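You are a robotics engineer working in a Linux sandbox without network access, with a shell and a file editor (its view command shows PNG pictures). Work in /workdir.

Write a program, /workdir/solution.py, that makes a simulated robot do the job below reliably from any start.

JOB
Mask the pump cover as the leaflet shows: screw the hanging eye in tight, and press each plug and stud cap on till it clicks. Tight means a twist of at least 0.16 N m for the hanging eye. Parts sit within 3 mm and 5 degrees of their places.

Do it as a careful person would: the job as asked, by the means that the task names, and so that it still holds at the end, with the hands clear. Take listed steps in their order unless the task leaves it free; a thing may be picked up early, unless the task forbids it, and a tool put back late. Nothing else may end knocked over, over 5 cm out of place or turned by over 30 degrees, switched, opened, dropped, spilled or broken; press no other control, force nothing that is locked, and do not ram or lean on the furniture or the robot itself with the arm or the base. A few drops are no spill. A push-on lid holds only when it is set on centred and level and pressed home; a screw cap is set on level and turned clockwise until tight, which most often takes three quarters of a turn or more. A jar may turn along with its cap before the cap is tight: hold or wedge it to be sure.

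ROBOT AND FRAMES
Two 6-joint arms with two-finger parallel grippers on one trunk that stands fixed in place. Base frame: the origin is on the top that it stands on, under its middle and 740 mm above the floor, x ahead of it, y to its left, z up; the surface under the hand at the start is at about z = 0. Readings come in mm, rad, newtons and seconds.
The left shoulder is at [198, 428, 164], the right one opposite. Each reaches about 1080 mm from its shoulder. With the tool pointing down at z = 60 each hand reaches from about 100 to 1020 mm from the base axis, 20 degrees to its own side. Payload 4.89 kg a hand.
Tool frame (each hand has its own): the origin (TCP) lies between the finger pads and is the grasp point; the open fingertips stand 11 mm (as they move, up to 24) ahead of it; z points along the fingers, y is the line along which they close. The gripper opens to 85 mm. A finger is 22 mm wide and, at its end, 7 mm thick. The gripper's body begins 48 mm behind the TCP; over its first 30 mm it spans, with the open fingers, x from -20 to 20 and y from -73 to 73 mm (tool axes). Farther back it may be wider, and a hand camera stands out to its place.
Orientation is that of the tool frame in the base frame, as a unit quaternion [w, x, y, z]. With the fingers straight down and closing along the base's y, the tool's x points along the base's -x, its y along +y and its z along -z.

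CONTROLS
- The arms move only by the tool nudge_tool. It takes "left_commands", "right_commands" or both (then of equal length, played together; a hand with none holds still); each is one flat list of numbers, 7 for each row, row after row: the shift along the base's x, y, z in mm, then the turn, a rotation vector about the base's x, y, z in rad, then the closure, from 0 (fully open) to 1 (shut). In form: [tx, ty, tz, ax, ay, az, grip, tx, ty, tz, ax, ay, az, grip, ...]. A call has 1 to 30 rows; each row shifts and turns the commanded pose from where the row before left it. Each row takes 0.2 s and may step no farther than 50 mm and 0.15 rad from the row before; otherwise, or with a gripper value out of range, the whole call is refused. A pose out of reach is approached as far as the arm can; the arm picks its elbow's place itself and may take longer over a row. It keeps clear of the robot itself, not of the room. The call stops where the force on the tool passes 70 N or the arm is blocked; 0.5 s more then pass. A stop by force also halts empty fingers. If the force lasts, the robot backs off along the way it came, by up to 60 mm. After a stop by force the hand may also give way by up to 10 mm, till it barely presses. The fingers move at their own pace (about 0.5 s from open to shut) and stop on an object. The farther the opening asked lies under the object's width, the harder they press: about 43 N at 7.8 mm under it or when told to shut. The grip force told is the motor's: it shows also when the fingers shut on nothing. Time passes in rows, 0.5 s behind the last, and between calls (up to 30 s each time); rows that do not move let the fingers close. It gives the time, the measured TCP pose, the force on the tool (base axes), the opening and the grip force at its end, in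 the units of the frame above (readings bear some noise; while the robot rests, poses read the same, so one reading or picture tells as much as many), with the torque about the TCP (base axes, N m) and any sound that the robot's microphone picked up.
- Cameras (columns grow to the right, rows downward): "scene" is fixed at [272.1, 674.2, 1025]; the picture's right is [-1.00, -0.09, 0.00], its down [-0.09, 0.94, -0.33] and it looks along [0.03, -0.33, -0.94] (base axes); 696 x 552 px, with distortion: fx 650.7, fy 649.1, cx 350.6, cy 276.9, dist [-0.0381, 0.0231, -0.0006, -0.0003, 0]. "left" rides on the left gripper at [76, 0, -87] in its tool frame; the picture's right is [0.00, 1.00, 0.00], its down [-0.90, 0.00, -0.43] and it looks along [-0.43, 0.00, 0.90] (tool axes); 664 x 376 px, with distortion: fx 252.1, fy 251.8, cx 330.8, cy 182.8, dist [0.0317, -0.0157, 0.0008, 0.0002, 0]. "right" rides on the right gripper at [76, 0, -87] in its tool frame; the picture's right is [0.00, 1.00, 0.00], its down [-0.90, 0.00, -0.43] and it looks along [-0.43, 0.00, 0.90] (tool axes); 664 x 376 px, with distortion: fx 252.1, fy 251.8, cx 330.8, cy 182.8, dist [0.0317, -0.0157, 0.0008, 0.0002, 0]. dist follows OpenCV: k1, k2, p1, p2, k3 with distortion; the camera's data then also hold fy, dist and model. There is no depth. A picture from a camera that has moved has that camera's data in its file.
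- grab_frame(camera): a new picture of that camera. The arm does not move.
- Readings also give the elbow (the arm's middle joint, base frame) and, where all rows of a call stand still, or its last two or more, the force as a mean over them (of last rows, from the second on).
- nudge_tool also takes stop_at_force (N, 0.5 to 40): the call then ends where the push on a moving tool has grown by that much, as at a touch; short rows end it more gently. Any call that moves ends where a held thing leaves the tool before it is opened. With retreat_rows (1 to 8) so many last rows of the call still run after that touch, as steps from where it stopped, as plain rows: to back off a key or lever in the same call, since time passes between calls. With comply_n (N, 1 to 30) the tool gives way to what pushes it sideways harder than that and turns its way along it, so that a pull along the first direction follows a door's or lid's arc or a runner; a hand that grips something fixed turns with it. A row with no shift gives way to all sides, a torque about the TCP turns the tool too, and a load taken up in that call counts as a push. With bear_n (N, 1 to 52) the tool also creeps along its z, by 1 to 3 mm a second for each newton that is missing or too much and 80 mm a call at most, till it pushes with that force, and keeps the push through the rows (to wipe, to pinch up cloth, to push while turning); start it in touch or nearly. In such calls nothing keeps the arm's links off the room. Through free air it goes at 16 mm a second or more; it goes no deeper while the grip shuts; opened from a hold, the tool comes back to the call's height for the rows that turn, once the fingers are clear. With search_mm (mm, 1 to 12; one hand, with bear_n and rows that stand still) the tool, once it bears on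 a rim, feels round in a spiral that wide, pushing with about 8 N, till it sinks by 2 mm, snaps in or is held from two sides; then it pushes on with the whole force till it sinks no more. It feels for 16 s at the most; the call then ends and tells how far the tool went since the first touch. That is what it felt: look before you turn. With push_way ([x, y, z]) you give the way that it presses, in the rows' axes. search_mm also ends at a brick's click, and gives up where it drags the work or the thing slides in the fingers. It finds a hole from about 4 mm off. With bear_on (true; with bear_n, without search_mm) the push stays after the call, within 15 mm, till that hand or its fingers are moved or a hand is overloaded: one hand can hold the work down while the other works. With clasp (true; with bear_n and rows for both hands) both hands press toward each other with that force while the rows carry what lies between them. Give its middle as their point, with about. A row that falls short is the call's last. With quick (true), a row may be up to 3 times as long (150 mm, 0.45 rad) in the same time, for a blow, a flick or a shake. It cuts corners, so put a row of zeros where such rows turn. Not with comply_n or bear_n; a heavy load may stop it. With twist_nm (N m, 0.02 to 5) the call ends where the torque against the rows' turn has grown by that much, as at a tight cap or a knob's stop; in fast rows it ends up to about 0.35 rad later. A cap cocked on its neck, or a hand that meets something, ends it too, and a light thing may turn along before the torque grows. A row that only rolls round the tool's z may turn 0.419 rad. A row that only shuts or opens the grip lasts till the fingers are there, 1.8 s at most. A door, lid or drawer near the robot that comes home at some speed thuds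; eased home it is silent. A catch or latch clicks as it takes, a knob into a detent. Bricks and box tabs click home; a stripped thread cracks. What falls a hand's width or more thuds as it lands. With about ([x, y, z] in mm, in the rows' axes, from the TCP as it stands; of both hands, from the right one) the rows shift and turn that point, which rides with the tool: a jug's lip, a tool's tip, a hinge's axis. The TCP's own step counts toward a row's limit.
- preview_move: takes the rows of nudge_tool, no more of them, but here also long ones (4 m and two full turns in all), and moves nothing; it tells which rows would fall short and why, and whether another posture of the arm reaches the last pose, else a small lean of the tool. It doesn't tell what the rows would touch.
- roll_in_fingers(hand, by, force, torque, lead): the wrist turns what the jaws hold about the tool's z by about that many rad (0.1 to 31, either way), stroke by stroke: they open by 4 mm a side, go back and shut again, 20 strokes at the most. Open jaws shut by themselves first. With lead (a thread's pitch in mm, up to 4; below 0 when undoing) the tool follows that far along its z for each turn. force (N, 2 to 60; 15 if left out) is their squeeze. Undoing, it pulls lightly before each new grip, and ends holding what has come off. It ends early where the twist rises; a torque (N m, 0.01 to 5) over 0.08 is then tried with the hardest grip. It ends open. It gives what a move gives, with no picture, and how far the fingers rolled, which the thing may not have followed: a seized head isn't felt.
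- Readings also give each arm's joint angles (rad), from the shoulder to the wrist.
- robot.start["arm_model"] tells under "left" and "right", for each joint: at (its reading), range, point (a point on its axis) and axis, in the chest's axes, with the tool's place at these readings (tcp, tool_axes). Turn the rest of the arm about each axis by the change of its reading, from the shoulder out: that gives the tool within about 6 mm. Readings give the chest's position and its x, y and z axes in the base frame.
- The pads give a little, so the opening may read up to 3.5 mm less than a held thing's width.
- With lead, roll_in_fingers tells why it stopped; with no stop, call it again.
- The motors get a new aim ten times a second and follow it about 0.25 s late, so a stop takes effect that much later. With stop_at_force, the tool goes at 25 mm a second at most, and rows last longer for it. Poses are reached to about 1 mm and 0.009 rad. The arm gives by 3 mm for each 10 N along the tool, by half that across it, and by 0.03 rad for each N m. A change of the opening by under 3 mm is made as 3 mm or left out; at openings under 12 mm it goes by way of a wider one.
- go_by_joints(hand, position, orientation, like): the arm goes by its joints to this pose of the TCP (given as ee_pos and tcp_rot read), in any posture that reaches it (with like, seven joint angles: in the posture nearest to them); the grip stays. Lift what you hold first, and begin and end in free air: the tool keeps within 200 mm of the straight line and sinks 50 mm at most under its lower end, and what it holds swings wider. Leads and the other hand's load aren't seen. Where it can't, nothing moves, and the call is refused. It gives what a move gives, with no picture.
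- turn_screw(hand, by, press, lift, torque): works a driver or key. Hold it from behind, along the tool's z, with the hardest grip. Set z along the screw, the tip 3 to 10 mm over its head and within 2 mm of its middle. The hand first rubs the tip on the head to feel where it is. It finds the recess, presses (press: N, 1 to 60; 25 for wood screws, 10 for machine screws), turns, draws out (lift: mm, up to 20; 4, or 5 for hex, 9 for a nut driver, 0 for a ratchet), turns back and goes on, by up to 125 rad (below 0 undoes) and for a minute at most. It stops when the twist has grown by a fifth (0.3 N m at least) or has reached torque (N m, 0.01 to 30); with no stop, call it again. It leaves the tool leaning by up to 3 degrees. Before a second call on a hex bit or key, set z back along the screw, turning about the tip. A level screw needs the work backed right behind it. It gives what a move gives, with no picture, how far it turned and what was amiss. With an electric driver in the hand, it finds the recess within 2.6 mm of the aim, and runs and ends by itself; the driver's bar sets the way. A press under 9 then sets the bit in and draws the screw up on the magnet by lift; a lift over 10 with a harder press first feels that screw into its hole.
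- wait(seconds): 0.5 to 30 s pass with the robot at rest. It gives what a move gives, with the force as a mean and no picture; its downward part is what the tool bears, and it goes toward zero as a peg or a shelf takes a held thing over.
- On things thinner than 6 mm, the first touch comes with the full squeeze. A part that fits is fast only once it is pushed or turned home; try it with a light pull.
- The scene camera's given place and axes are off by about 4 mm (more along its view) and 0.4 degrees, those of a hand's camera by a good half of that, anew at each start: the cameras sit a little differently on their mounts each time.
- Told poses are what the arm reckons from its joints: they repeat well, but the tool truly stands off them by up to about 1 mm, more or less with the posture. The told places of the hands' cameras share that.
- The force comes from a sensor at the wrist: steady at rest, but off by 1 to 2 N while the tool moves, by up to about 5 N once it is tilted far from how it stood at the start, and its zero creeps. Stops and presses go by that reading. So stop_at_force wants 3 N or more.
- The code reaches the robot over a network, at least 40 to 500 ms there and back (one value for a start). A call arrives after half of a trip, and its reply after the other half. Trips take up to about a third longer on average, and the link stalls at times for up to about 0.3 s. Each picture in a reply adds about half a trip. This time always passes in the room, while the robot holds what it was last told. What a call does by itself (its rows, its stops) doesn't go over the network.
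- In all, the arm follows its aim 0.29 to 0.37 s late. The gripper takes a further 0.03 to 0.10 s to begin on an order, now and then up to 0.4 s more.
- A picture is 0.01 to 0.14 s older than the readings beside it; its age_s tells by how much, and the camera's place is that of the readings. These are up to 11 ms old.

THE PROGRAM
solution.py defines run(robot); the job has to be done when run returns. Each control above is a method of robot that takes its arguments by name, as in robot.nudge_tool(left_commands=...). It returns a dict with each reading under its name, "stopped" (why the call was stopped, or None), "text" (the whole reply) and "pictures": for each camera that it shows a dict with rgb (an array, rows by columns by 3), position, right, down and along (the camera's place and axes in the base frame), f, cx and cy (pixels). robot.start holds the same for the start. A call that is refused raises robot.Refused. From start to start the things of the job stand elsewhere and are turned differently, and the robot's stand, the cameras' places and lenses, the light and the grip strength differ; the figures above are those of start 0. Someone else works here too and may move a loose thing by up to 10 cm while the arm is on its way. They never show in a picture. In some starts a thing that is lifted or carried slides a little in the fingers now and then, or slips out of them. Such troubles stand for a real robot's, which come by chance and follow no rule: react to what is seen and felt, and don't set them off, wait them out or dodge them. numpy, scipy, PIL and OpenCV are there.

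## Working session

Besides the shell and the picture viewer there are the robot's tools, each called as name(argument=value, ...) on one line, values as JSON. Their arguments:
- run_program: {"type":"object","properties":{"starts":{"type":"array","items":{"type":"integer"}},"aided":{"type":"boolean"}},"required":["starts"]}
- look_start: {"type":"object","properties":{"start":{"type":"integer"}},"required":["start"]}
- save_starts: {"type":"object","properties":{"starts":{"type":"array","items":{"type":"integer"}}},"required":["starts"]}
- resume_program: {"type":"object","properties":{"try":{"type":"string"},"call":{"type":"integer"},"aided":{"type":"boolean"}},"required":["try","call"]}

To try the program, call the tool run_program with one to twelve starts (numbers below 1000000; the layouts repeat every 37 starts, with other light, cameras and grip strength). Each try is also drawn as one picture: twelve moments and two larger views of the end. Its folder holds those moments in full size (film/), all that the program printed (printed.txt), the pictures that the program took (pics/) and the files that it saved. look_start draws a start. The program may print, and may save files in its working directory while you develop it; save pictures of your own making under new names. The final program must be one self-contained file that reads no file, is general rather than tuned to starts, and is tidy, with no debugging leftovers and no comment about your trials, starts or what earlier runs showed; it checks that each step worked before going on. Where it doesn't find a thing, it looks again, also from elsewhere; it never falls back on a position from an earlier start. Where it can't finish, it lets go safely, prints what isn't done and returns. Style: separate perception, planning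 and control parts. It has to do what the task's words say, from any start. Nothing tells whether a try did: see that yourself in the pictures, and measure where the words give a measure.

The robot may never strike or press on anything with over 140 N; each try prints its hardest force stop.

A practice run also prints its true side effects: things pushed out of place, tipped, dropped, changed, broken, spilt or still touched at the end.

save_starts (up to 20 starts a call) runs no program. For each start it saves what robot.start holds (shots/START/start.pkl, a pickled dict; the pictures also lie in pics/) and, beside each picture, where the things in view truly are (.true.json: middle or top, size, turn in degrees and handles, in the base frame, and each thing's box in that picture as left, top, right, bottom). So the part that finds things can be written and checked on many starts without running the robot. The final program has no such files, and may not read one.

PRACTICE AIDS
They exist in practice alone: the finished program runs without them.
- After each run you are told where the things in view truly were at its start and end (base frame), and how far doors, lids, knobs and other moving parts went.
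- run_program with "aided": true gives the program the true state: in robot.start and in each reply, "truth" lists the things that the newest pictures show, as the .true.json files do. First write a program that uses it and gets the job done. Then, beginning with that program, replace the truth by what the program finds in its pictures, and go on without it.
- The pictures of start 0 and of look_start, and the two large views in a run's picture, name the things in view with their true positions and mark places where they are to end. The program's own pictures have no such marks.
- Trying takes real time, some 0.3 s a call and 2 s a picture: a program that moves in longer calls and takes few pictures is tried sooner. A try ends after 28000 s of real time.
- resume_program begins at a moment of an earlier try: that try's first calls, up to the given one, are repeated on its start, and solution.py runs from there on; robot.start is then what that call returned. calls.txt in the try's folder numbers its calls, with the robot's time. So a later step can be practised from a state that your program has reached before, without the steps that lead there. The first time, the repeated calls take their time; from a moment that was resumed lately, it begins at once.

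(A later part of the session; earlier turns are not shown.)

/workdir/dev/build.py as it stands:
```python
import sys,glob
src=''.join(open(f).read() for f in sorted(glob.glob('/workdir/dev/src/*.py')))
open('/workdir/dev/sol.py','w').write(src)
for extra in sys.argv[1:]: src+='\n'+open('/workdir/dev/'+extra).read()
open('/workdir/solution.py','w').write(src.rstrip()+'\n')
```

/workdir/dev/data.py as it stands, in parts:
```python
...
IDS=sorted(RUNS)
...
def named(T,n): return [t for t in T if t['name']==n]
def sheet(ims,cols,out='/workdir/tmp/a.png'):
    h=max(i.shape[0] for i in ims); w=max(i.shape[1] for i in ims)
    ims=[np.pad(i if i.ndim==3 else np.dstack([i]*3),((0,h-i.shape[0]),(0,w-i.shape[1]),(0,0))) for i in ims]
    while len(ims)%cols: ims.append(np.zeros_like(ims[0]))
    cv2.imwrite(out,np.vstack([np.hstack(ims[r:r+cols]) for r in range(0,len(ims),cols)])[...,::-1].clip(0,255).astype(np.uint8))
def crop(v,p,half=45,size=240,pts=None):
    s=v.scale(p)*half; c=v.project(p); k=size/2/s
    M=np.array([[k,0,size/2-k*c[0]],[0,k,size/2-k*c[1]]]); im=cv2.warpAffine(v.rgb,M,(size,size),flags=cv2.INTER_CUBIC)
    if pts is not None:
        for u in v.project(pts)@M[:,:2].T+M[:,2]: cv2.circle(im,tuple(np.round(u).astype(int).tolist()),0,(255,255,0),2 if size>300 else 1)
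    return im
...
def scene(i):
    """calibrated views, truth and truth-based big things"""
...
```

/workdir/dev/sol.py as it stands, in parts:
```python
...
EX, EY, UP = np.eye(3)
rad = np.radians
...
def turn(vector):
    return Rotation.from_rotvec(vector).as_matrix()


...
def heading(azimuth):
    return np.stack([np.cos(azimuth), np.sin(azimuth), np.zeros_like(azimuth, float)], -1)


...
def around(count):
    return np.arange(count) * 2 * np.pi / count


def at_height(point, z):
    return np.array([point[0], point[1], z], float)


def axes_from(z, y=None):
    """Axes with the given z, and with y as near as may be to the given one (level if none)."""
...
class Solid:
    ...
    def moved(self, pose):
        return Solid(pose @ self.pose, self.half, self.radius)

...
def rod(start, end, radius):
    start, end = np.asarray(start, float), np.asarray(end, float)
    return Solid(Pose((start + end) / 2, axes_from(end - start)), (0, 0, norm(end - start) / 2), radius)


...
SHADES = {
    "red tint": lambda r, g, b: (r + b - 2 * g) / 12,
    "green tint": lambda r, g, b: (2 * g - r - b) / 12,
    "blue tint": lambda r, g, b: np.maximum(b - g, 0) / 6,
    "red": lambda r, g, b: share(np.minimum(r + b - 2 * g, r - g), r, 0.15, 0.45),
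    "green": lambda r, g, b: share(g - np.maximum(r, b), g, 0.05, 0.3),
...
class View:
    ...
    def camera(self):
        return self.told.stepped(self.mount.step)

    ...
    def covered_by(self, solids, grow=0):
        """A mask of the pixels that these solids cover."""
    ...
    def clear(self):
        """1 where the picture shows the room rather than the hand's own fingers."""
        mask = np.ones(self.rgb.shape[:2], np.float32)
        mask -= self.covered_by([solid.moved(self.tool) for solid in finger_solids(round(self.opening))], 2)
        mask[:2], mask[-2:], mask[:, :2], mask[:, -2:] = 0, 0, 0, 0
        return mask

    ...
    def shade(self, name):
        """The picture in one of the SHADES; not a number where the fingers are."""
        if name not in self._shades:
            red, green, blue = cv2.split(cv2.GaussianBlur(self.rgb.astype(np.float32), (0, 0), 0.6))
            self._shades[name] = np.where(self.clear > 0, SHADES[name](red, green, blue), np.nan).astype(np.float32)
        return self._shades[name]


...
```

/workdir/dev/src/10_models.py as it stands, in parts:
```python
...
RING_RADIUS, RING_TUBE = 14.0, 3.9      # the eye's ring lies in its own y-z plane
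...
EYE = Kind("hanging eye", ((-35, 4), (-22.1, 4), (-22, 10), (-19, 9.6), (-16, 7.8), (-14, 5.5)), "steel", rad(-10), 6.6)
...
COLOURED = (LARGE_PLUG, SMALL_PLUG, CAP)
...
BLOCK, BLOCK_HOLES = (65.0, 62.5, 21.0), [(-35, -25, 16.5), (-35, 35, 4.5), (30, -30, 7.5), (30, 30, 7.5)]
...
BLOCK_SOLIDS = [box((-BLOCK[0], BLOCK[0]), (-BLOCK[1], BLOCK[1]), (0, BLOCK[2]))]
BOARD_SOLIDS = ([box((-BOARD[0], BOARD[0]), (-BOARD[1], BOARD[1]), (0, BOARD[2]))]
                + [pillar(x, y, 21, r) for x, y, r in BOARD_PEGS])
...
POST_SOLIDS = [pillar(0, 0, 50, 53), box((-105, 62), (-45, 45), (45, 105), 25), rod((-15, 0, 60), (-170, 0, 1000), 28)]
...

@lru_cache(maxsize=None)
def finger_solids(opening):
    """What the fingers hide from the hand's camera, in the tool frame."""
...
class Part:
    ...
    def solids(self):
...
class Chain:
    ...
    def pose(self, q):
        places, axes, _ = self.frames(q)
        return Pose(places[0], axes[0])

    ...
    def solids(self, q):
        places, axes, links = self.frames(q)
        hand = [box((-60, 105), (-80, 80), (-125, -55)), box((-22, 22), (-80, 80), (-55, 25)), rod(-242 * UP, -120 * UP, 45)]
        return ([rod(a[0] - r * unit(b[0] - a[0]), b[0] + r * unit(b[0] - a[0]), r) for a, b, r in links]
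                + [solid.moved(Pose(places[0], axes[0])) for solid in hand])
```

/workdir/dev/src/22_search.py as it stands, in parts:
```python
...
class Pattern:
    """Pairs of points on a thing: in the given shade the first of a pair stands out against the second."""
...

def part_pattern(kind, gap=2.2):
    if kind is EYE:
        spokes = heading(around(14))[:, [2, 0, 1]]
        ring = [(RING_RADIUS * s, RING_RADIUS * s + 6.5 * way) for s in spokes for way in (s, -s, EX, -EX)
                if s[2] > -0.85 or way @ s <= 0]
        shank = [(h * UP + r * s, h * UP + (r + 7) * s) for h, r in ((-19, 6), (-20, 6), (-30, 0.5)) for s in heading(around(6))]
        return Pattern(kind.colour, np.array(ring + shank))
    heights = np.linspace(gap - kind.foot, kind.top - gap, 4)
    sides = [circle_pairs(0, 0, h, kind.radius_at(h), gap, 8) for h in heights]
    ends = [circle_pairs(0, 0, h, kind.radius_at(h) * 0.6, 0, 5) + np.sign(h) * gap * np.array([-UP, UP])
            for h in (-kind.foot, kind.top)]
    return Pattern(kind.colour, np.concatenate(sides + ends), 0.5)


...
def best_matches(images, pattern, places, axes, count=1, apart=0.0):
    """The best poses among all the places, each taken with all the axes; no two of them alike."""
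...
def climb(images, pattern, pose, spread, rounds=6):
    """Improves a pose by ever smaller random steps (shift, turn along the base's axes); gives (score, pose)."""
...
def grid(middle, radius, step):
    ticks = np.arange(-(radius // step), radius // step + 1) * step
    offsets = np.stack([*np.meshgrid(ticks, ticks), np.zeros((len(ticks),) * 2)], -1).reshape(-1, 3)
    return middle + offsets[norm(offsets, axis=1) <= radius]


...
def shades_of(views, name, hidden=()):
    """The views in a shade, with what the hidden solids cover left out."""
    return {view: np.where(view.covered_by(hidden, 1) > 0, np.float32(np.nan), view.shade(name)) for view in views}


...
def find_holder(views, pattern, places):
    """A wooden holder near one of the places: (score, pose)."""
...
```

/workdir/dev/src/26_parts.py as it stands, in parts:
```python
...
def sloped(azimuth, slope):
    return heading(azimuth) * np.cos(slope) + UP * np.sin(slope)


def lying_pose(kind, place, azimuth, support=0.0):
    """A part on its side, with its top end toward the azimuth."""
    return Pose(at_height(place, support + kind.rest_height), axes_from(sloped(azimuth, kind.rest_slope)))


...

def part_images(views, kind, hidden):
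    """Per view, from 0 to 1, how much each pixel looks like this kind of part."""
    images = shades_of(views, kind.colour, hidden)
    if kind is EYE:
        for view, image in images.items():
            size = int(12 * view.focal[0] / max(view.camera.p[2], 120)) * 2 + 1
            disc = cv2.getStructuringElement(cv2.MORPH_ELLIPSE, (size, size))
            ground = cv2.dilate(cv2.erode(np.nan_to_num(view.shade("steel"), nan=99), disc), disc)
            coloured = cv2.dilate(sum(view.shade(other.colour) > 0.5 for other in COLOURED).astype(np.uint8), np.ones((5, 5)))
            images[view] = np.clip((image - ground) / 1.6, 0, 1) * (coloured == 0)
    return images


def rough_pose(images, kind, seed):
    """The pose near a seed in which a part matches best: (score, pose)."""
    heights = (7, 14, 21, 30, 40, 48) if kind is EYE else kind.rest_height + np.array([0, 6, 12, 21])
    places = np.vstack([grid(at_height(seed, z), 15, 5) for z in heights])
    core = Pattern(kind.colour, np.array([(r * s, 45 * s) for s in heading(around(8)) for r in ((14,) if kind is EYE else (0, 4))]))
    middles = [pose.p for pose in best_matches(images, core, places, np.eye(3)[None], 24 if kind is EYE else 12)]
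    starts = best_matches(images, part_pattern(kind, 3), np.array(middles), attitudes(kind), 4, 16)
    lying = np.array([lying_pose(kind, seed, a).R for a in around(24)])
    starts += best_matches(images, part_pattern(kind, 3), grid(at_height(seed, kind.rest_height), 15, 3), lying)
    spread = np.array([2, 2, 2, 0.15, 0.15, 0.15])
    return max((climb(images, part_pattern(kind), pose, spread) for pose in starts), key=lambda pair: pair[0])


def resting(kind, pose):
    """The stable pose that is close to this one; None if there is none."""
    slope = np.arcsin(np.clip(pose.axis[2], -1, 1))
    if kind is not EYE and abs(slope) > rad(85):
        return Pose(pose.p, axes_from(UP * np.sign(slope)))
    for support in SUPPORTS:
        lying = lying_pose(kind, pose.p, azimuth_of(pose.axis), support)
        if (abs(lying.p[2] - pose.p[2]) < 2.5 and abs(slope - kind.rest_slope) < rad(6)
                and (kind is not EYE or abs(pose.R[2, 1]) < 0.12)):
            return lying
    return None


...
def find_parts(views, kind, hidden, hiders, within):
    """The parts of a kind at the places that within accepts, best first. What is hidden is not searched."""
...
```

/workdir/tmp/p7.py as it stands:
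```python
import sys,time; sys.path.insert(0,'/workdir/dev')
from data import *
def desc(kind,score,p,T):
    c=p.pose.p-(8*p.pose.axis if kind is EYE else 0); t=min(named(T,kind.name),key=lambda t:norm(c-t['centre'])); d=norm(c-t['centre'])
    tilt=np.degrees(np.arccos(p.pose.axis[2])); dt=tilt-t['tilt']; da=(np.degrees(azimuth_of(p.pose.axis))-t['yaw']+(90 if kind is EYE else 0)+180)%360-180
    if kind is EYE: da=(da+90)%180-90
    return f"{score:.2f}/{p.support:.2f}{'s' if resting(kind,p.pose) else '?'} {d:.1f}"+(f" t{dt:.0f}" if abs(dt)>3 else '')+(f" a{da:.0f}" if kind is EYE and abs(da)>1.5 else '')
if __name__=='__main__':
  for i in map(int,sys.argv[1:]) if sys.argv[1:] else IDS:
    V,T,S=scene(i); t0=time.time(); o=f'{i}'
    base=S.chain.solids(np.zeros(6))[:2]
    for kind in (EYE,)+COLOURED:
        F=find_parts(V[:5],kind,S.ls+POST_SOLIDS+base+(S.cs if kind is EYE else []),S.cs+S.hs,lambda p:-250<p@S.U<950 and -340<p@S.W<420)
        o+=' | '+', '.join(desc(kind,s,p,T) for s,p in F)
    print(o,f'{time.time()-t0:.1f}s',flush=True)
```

View /workdir/tmp/a.png

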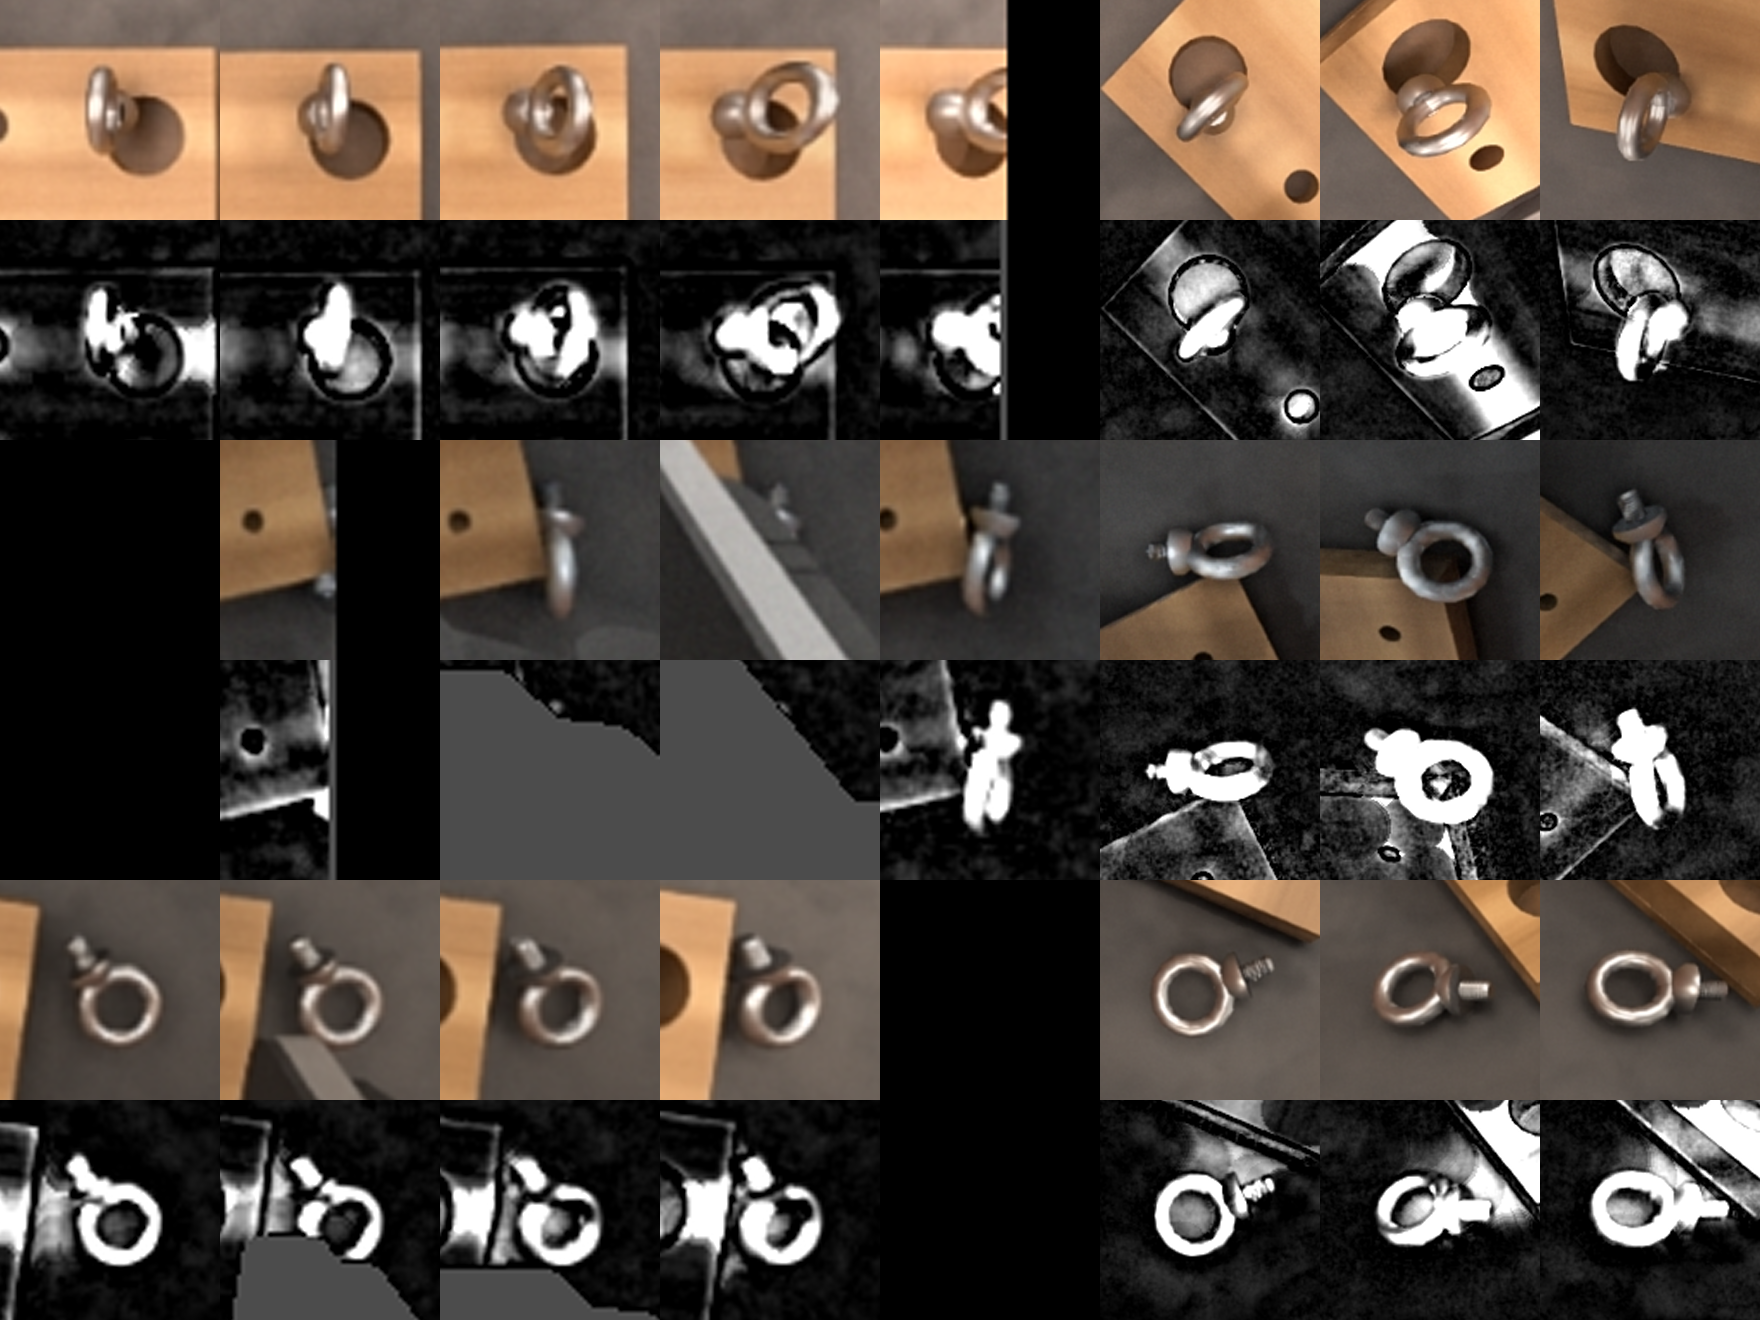

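```bash
cd /workdir && export OMP_NUM_THREADS=1 && python3 - <<'E'
p='dev/src/22_search.py'; s=open(p).read()
a=s.index('def part_pattern('); b=s.index('    heights = np.linspace(gap - kind.foot')
s=s[:a]+'''def ring_pattern():
    spokes = heading(around(12))[:, [2, 0, 1]]
    return Pattern(EYE.colour, np.array([(RING_RADIUS * s, (RING_RADIUS + gap) * s) for s in spokes for gap in (-8, 8)]), 0.7)


def part_pattern(kind, gap=2.2):
    if kind is EYE:
        spokes = heading(around(14))[:, [2, 0, 1]]
        ring = [(RING_RADIUS * s, RING_RADIUS * s + 6.5 * way) for s in spokes for way in (s, -s, EX, -EX)
                if s[2] > -0.85 or way @ s <= 0]
        shank = [(h * UP + r * s, h * UP + (r + 7) * s) for h, r in ((-19, 6), (-20, 6), (-30, 0.5)) for s in heading(around(6))]
        return Pattern(kind.colour, np.array(ring + shank), 0.8)
'''+s[b:]
open(p,'w').write(s)
p='dev/src/26_parts.py'; s=open(p).read()
a=s.index('@lru_cache(maxsize=None)\ndef attitudes'); b=s.index('def resting(')
s=s[:a]+'''def part_images(views, kind, hidden):
    """Per view, from 0 to 1, how much each pixel looks like this kind of part."""
    images = shades_of(views, kind.colour, hidden)
    if kind is EYE:
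        for view, image in images.items():
            size = int(28 * view.focal[0] / max(view.camera.p[2], 120)) * 2 + 1
            levels = cv2.inpaint((np.nan_to_num(view.shade("steel"))[::4, ::4] * 12).clip(0, 255).astype(np.uint8),
                                 (view.clear[::4, ::4] == 0).astype(np.uint8), 2, cv2.INPAINT_NS)
            ground = cv2.resize(cv2.medianBlur(levels, size // 4 | 1), image.shape[::-1]).astype(np.float32) / 12
            coloured = cv2.dilate(sum(view.shade(other.colour) > 0.5 for other in COLOURED).astype(np.uint8), np.ones((5, 5)))
            images[view] = np.clip((image - ground) / 1.3, 0, 1) * (coloured == 0)
    return images


def rough_pose(images, kind, seed):
    """The pose near a seed in which a part matches best: (score, pose)."""
    ways = [UP] + [sloped(a, rad(s)) for s, count in ((0, 14), (30, 14), (60, 8)) for a in around(count)]
    if kind is EYE:
        places = np.vstack([grid(at_height(seed, z), 14 + z / 3, 5) for z in range(7, 56, 7)])
        rings = best_matches(images, ring_pattern(), places, np.array([axes_from(way) for way in ways]) @ turn(-EY * np.pi / 2), 6, 12)
        starts = [best_matches(images, part_pattern(kind), ring.p[None], ring.R @ turn(np.outer(around(20), EX)))[0] for ring in rings]
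    else:
        places = np.vstack([grid(at_height(seed, kind.rest_height + z), 15, 5) for z in (0, 6, 12, 21, 36)])
        core = Pattern(kind.colour, np.array([(r * s, 45 * s) for s in heading(around(8)) for r in (0, 4)]))
        middles = np.array([pose.p for pose in best_matches(images, core, places, np.eye(3)[None], 12)])
        starts = best_matches(images, part_pattern(kind, 3), middles, np.array([axes_from(s * way) for way in ways for s in (-1, 1)]), 4, 16)
    lying = np.array([lying_pose(kind, seed, a).R for a in around(24)])
    starts += best_matches(images, part_pattern(kind, 3), grid(at_height(seed, kind.rest_height), 15, 3), lying)
    spread = np.array([2, 2, 2, 0.15, 0.15, 0.15])
    return max((climb(images, part_pattern(kind), pose, spread) for pose in starts), key=lambda pair: pair[0])


'''+s[b:]
open(p,'w').write(s)
p='dev/src/10_models.py'; s=open(p).read()
s=s.replace("BOARD_SOLIDS = (","BLOCK_MOUTHS = [rod((x, y, BLOCK[2] - 1), (x, y, BLOCK[2]), r + 1) for x, y, r in BLOCK_HOLES]\nBOARD_SOLIDS = (")
open(p,'w').write(s)
E
python3 dev/build.py
cat > tmp/p14.py <<'E'
import sys,time; sys.path.insert(0,'/workdir/dev'); sys.path.insert(0,'/workdir/tmp')
from data import *
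from p7 import desc
for i in map(int,sys.argv[1:]) if sys.argv[1:] else IDS:
    V,T,S=scene(i); t0=time.time(); o=f'{i}'
    blk=find_holder(V[:5],block_pattern,[S.block.p])[1]
    hid=S.ls+POST_SOLIDS+S.chain.solids(np.zeros(6))[:2]+S.cs+[s.moved(blk) for s in BLOCK_MOUTHS]
    F=find_parts(V[:5],EYE,hid,S.cs+S.hs,lambda p:-250<p@S.U<950 and -340<p@S.W<420)
    o+=' | '+', '.join(desc(EYE,s,p,T) for s,p in F[:3])+f' {time.time()-t0:.1f}s'
    if len(V)>=15:
        c=named(T,'hanging eye')[0]['centre']
        F=find_parts(V[9:12],EYE,hid,S.cs+S.hs,lambda p:norm(p[:2]-c[:2])<130)
        o+=' || '+', '.join(desc(EYE,s,p,T+[t for v in V[9:12] for t in v.truth]) for s,p in F[:3])
    print(o,f'{time.time()-t0:.1f}s',flush=True)
E
cat > tmp/par.sh <<'E'
#!/bin/bash
export OMP_NUM_THREADS=1
(timeout 560 python3 $1 0 1 2 3 4 5 6 7 8 9 10 11 12 13 14 15 16 17 > tmp/o1.txt 2>&1 &  timeout 560 python3 $1 18 19 20 21 22 23 24 25 26 27 28 29 30 32 33 34 35 36 > tmp/o2.txt 2>&1; wait); cat tmp/o1.txt tmp/o2.txt
E
chmod +x tmp/par.sh; tmp/par.sh tmp/p14.py
```

```text
0 | 0.52/0.65s 1.0 a3, 0.28/0.32? 239.4 t12 a42, 0.25/0.27? 285.8 t14 a53 4.0s || 0.56/0.56s 0.6 4.5s
1 | 0.51/0.48? 3.5 t4 a6, 0.36/0.46? 118.7 t9 a27, 0.34/0.36? 72.1 t8 a24 6.1s || 0.49/0.46s 0.4, 0.37/0.45? 84.9 t10 a13, 0.36/0.33? 109.1 t28 a-13 7.9s
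2 | 0.49/0.66s 0.3 a3, 0.38/0.19? 338.0 t36 a49, 0.34/0.36? 65.9 t57 a28 4.6s || 0.51/0.51s 0.1, 0.28/0.26? 110.5 t-64 a17 5.7s
3 | 0.55/0.57s 0.5 a3, 0.27/0.36? 488.1 t43 a-74, 0.26/0.32? 506.2 t21 a-46 4.1s || 0.57/0.50s 0.3, 0.28/0.32? 60.4 t39, 0.28/0.30? 56.9 t57 a-50 5.1s
4 | 0.51/0.31? 13.2 a-71, 0.30/0.41? 422.9 t55 a-63, 0.27/0.53? 41.0 t-10 a-40 3.2s || 0.41/0.31? 12.8 t84, 0.30/0.19? 100.1 t91 a-41, 0.28/0.16? 22.9 t81 a70 4.5s
5 | 0.53/0.70s 0.6 a-2, 0.28/0.56? 121.6 t-77 a-41, 0.26/0.31? 673.8 t-9 a-75 5.4s || 0.58/0.57s 0.2 5.9s
6 | 0.53/0.58? 1.2 t8, 0.27/0.18? 395.0 t20 a-45, 0.26/0.30? 248.8 t46 a30 3.5s || 0.57/0.39s 0.4 3.8s
7 | 0.46/0.57s 1.7, 0.27/0.26? 654.0 t-76 a-7, 0.27/0.33? 135.9 t7 a80 4.8s || 0.43/0.48s 0.6 a2 5.0s
8 | 0.55/0.57? 1.1 t-8 a-2, 0.27/0.37? 462.5 t-66 a71, 0.26/0.36? 177.9 t-4 a5 3.0s || 0.55/0.45s 0.7 3.3s
9 | 0.56/0.46? 1.7, 0.36/0.47? 148.5 t-84 a2, 0.35/0.37? 150.9 t-54 a-25 5.4s || 0.51/0.32s 2.7 a-4, 0.32/0.29? 105.3 t-88 a-43 6.1s
10 | 0.58/0.56s 0.6, 0.28/0.39? 159.7 t-74 a11, 0.25/0.27? 195.0 t-19 a60 3.0s || 0.58/0.47s 0.1, 0.28/0.31? 112.7 t42 a77 3.6s
11 | 0.51/0.48? 3.3 t9 a2, 0.30/0.23? 525.8 t6 a31, 0.30/0.37? 96.4 t-82 a28 3.7s || 0.53/0.47s 1.4 3.9s
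12 | 0.38/0.36? 60.3 t19 a-59, 0.34/0.32? 94.1 t93 a-7, 0.34/0.44? 70.9 t70 a3 4.8s || 0.45/0.31? 16.1 t161 a53, 0.32/0.33? 55.2 t24 a-34, 0.31/0.18? 74.3 t71 a-2 6.5s
13 | 0.52/0.69s 0.5, 0.39/0.45? 137.9 t18 a22, 0.39/0.38? 198.5 t58 a22 5.1s || 0.57/0.64s 0.6 5.4s
14 | 0.54/0.43? 5.3 t11 a2, 0.26/0.41? 352.5 t28 a-46 1.6s || 0.57/0.43s 1.7 a-2 1.9s
15 | 0.53/0.60? 1.6 t-6, 0.28/0.30? 92.4 t-76 a2, 0.27/0.31? 642.7 t57 a90 3.8s || 0.55/0.48s 0.8 4.5s
16 | 0.55/0.59s 1.1 a2, 0.27/0.33? 677.1 t-52 a-54 3.6s || 0.58/0.53s 0.4 3.9s
17 | 0.56/0.48s 1.1, 0.30/0.40? 131.6 t4 a68, 0.28/0.25? 256.3 t-65 a-51 4.0s || 0.57/0.50s 1.4 4.5s
18 | 0.51/0.66s 0.9, 0.29/0.23? 213.0 t-85 a-14 5.9s || 0.57/0.59s 0.9 6.3s
19 | 0.48/0.62? 0.5 a-3, 0.30/0.34? 37.2 t60 a-73, 0.28/0.51? 124.7 t-78 a-35 4.9s || 0.52/0.54s 1.1, 0.33/0.33? 41.6 t38 a71 6.1s
20 | 0.52/0.56s 1.5 a2, 0.29/0.38? 113.7 t-10 a81, 0.28/0.38? 78.1 t-80 a-67 4.9s || 0.52/0.43s 1.3 a2, 0.28/0.22? 85.5 t-10 a82, 0.26/0.24? 122.6 t6 a-85 5.8s
21 | 0.48/0.54s 0.5, 0.37/0.22? 130.0 t-8 a55, 0.35/0.27? 136.6 t13 a63 4.6s || 0.55/0.47s 0.7, 0.30/0.31? 115.5 t-57 a-16 5.4s
22 | 0.29/0.58? 10.3 t-33 a30, 0.27/0.33? 140.7 t87 a24, 0.27/0.24? 420.1 t-38 a-17 4.7s || 0.47/0.57? 0.8 a20, 0.27/0.19? 105.6 t36 a-25 5.5s
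23 | 0.51/0.58s 3.1, 0.30/0.11? 335.0 t-44 a81, 0.30/0.41? 162.0 t-89 a70 5.5s 5.5s
24 | 0.48/0.57? 1.8 t-15 a-5, 0.30/0.25? 627.4 t-59 a77, 0.29/0.28? 669.6 t55 a83 3.6s || 0.54/0.52s 1.1, 0.33/0.24? 85.9 t-47 a-70 4.5s
25 | 0.50/0.44s 0.7 a2, 0.29/0.39? 37.3 t-45 a29, 0.29/0.34? 154.0 a28 5.1s || 0.49/0.43s 0.8, 0.38/0.26? 51.2 t24 a73, 0.30/0.17? 144.3 t-34 a18 6.0s
26 | 0.57/0.48? 2.4 t-6 a-2, 0.30/0.51? 121.5 t-84 a-7, 0.30/0.47? 137.2 t-73 a52 5.3s || 0.56/0.34s 0.2 a5, 0.31/0.23? 98.3 t31 a-37 6.1s
27 | 0.52/0.73s 0.7, 0.28/0.31? 121.0 t6 a26, 0.27/0.40? 412.8 t30 a69 3.0s || 0.56/0.58s 0.6, 0.27/0.25? 124.0 t-53 a-84 3.6s
28 | 0.54/0.61? 0.8, 0.29/0.23? 526.1 t-48 a72, 0.28/0.61? 57.8 t-79 a-78 3.0s || 0.55/0.53s 0.7 a-2 3.3s
29 | 0.54/0.48s 1.9 a4, 0.30/0.34? 67.6 t9 a58, 0.28/0.40? 436.8 t-7 a83 4.4s || 0.54/0.42s 0.9, 0.26/0.17? 120.3 t-67 5.3s
30 | 0.55/0.66s 0.7, 0.38/0.48? 49.4 t-63 a83, 0.36/0.30? 83.6 t-92 a-77 3.8s || 0.56/0.52s 1.2 a-2, 0.41/0.45? 55.1 t42 a-70, 0.40/0.33? 109.6 t-24 a67 5.0s
32 | 0.54/0.56s 1.3, 0.48/0.47? 62.0 t11 a69, 0.42/0.37? 81.4 t-71 a52 5.3s || 0.54/0.52s 0.8, 0.41/0.43? 85.2 t52 a-87, 0.38/0.25? 66.0 t-4 a43 6.6s
33 | 0.56/0.61s 1.0, 0.31/0.39? 106.3 t-89 a-50, 0.31/0.19? 551.4 t36 a-33 3.6s || 0.57/0.55s 0.7 4.8s
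34 | 0.57/0.55? 1.1 t6, 0.27/0.17? 412.8 t26 a-61, 0.26/0.40? 160.9 t-71 a-82 4.4s || 0.58/0.51s 0.5 4.7s
35 | 0.56/0.62s 1.3, 0.29/0.24? 358.5 t-70 a10, 0.28/0.43? 127.7 t-78 a52 4.2s || 0.55/0.61s 0.8, 0.43/0.32? 48.9 t-77 a84 5.0s
36 | 0.57/0.62s 0.8 a-3, 0.31/0.25? 136.1 t-83 a38, 0.27/0.31? 76.3 t69 a48 3.4s || 0.58/0.49s 0.7, 0.25/0.21? 74.6 t-82 a89 4.4s
```

```bash
cd /workdir && export OMP_NUM_THREADS=1 && cat > tmp/p15.py <<'E'
import sys,time; sys.path.insert(0,'/workdir/dev'); sys.path.insert(0,'/workdir/tmp')
from data import *
sol.SHADES['warmth']=lambda r,g,b: np.log((r+5)/(b+5))
def steel(v,S):
    light,warm=v.shade('light'),v.shade('warmth')
    wood=np.nan_to_num(v.shade('wood'))>0.5
    bench=(v.clear>0)&(v.covered_by(S.cs+S.ls+S.hs,2)==0)
    lv=cv2.inpaint((np.nan_to_num(light)[::4,::4]*10).clip(0,255).astype(np.uint8),(~bench[::4,::4]).astype(np.uint8),2,cv2.INPAINT_NS)
    size=int(28*v.focal[0]/max(v.camera.p[2],120))*2+1
    ground=cv2.resize(cv2.medianBlur(lv,size//4|1),light.shape[::-1]).astype(np.float32)/10
    onwood=v.covered_by(S.hs)>0
    w0=np.nanmedian(warm[onwood]) if onwood.any() else 1; b0=np.nanmedian(warm[bench])
    print(round(float(w0),2),round(float(b0),2),end=' | ')
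    pale=((w0-warm)/(w0-b0))
    return np.clip((light-ground)/1.3,0,1)*np.where(v.covered_by(S.hs,2)>0,np.clip((pale-.15)/.3,0,1),1)
ims=[]
for i in map(int,sys.argv[1:]):
    V,T,S=scene(i); c=np.array(named(T,'hanging eye')[0]['centre'])
    W=V[:5]+V[9:12]
    ims+=[crop(v,c,70,220) for v in W]
    for v in W:
        I=steel(v,S); rgb=v.rgb; v.rgb=np.dstack([np.nan_to_num(I,nan=.3)*255]*3).astype(np.uint8); ims.append(crop(v,c,70,220)); v.rgb=rgb
    print()
sheet(ims,8)
E
python3 tmp/p15.py 12 4 32
```

```text
0.6 0.2 | 0.66 0.2 | 0.66 0.2 | 0.62 0.2 | 0.58 0.2 | 0.65 0.2 | 0.63 0.18 | 0.71 0.2 | 
0.6 0.14 | 0.61 0.14 | 0.63 0.13 | 0.62 0.13 | 0.63 0.13 | 0.66 0.14 | 0.65 0.15 | 0.73 0.11 | 
0.54 0.09 | 0.45 0.09 | 0.51 0.09 | 0.52 0.09 | 0.54 0.08 | 0.59 0.08 | 0.62 0.09 | 0.53 0.09 | 
```

View /workdir/tmp/a.png

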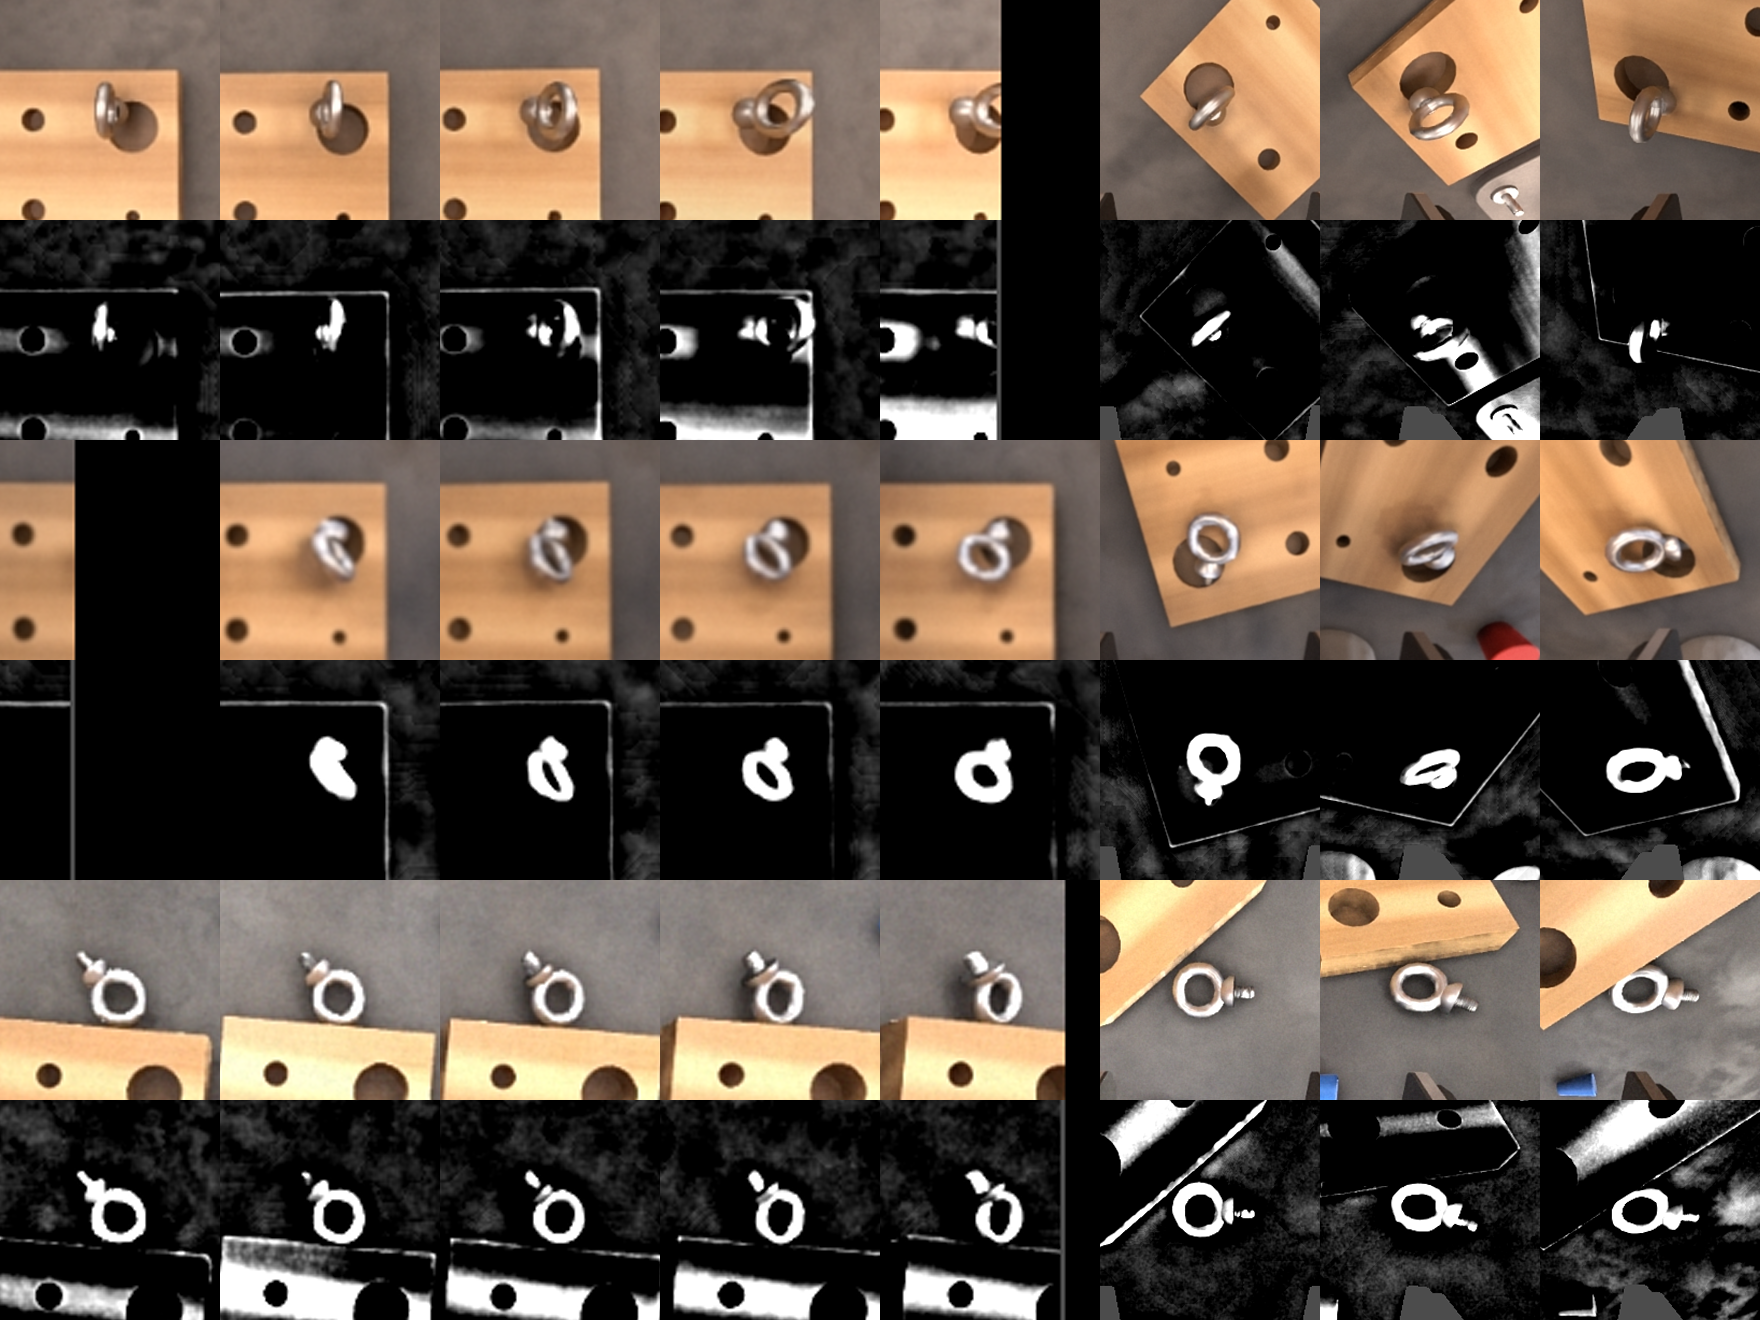

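```bash
cd /workdir && export OMP_NUM_THREADS=1 && sed -i "s/np.log((r+5)\/(b+5))/np.log((g+5)\/(b+5))/; s/(pale-.15)\/.3/(pale-.2)\/.3/" tmp/p15.py && python3 tmp/p15.py 12 30 32
```

```text
0.32 0.08 | 0.35 0.08 | 0.36 0.08 | 0.34 0.08 | 0.31 0.08 | 0.35 0.08 | 0.36 0.07 | 0.39 0.08 | 
0.32 0.03 | 0.32 0.03 | 0.33 0.03 | 0.31 0.03 | 0.31 0.03 | 0.34 0.02 | 0.34 0.01 | 0.36 0.01 | 
0.32 0.03 | 0.3 0.03 | 0.31 0.03 | 0.31 0.03 | 0.3 0.02 | 0.37 0.03 | 0.37 0.03 | 0.32 0.03 | 
```

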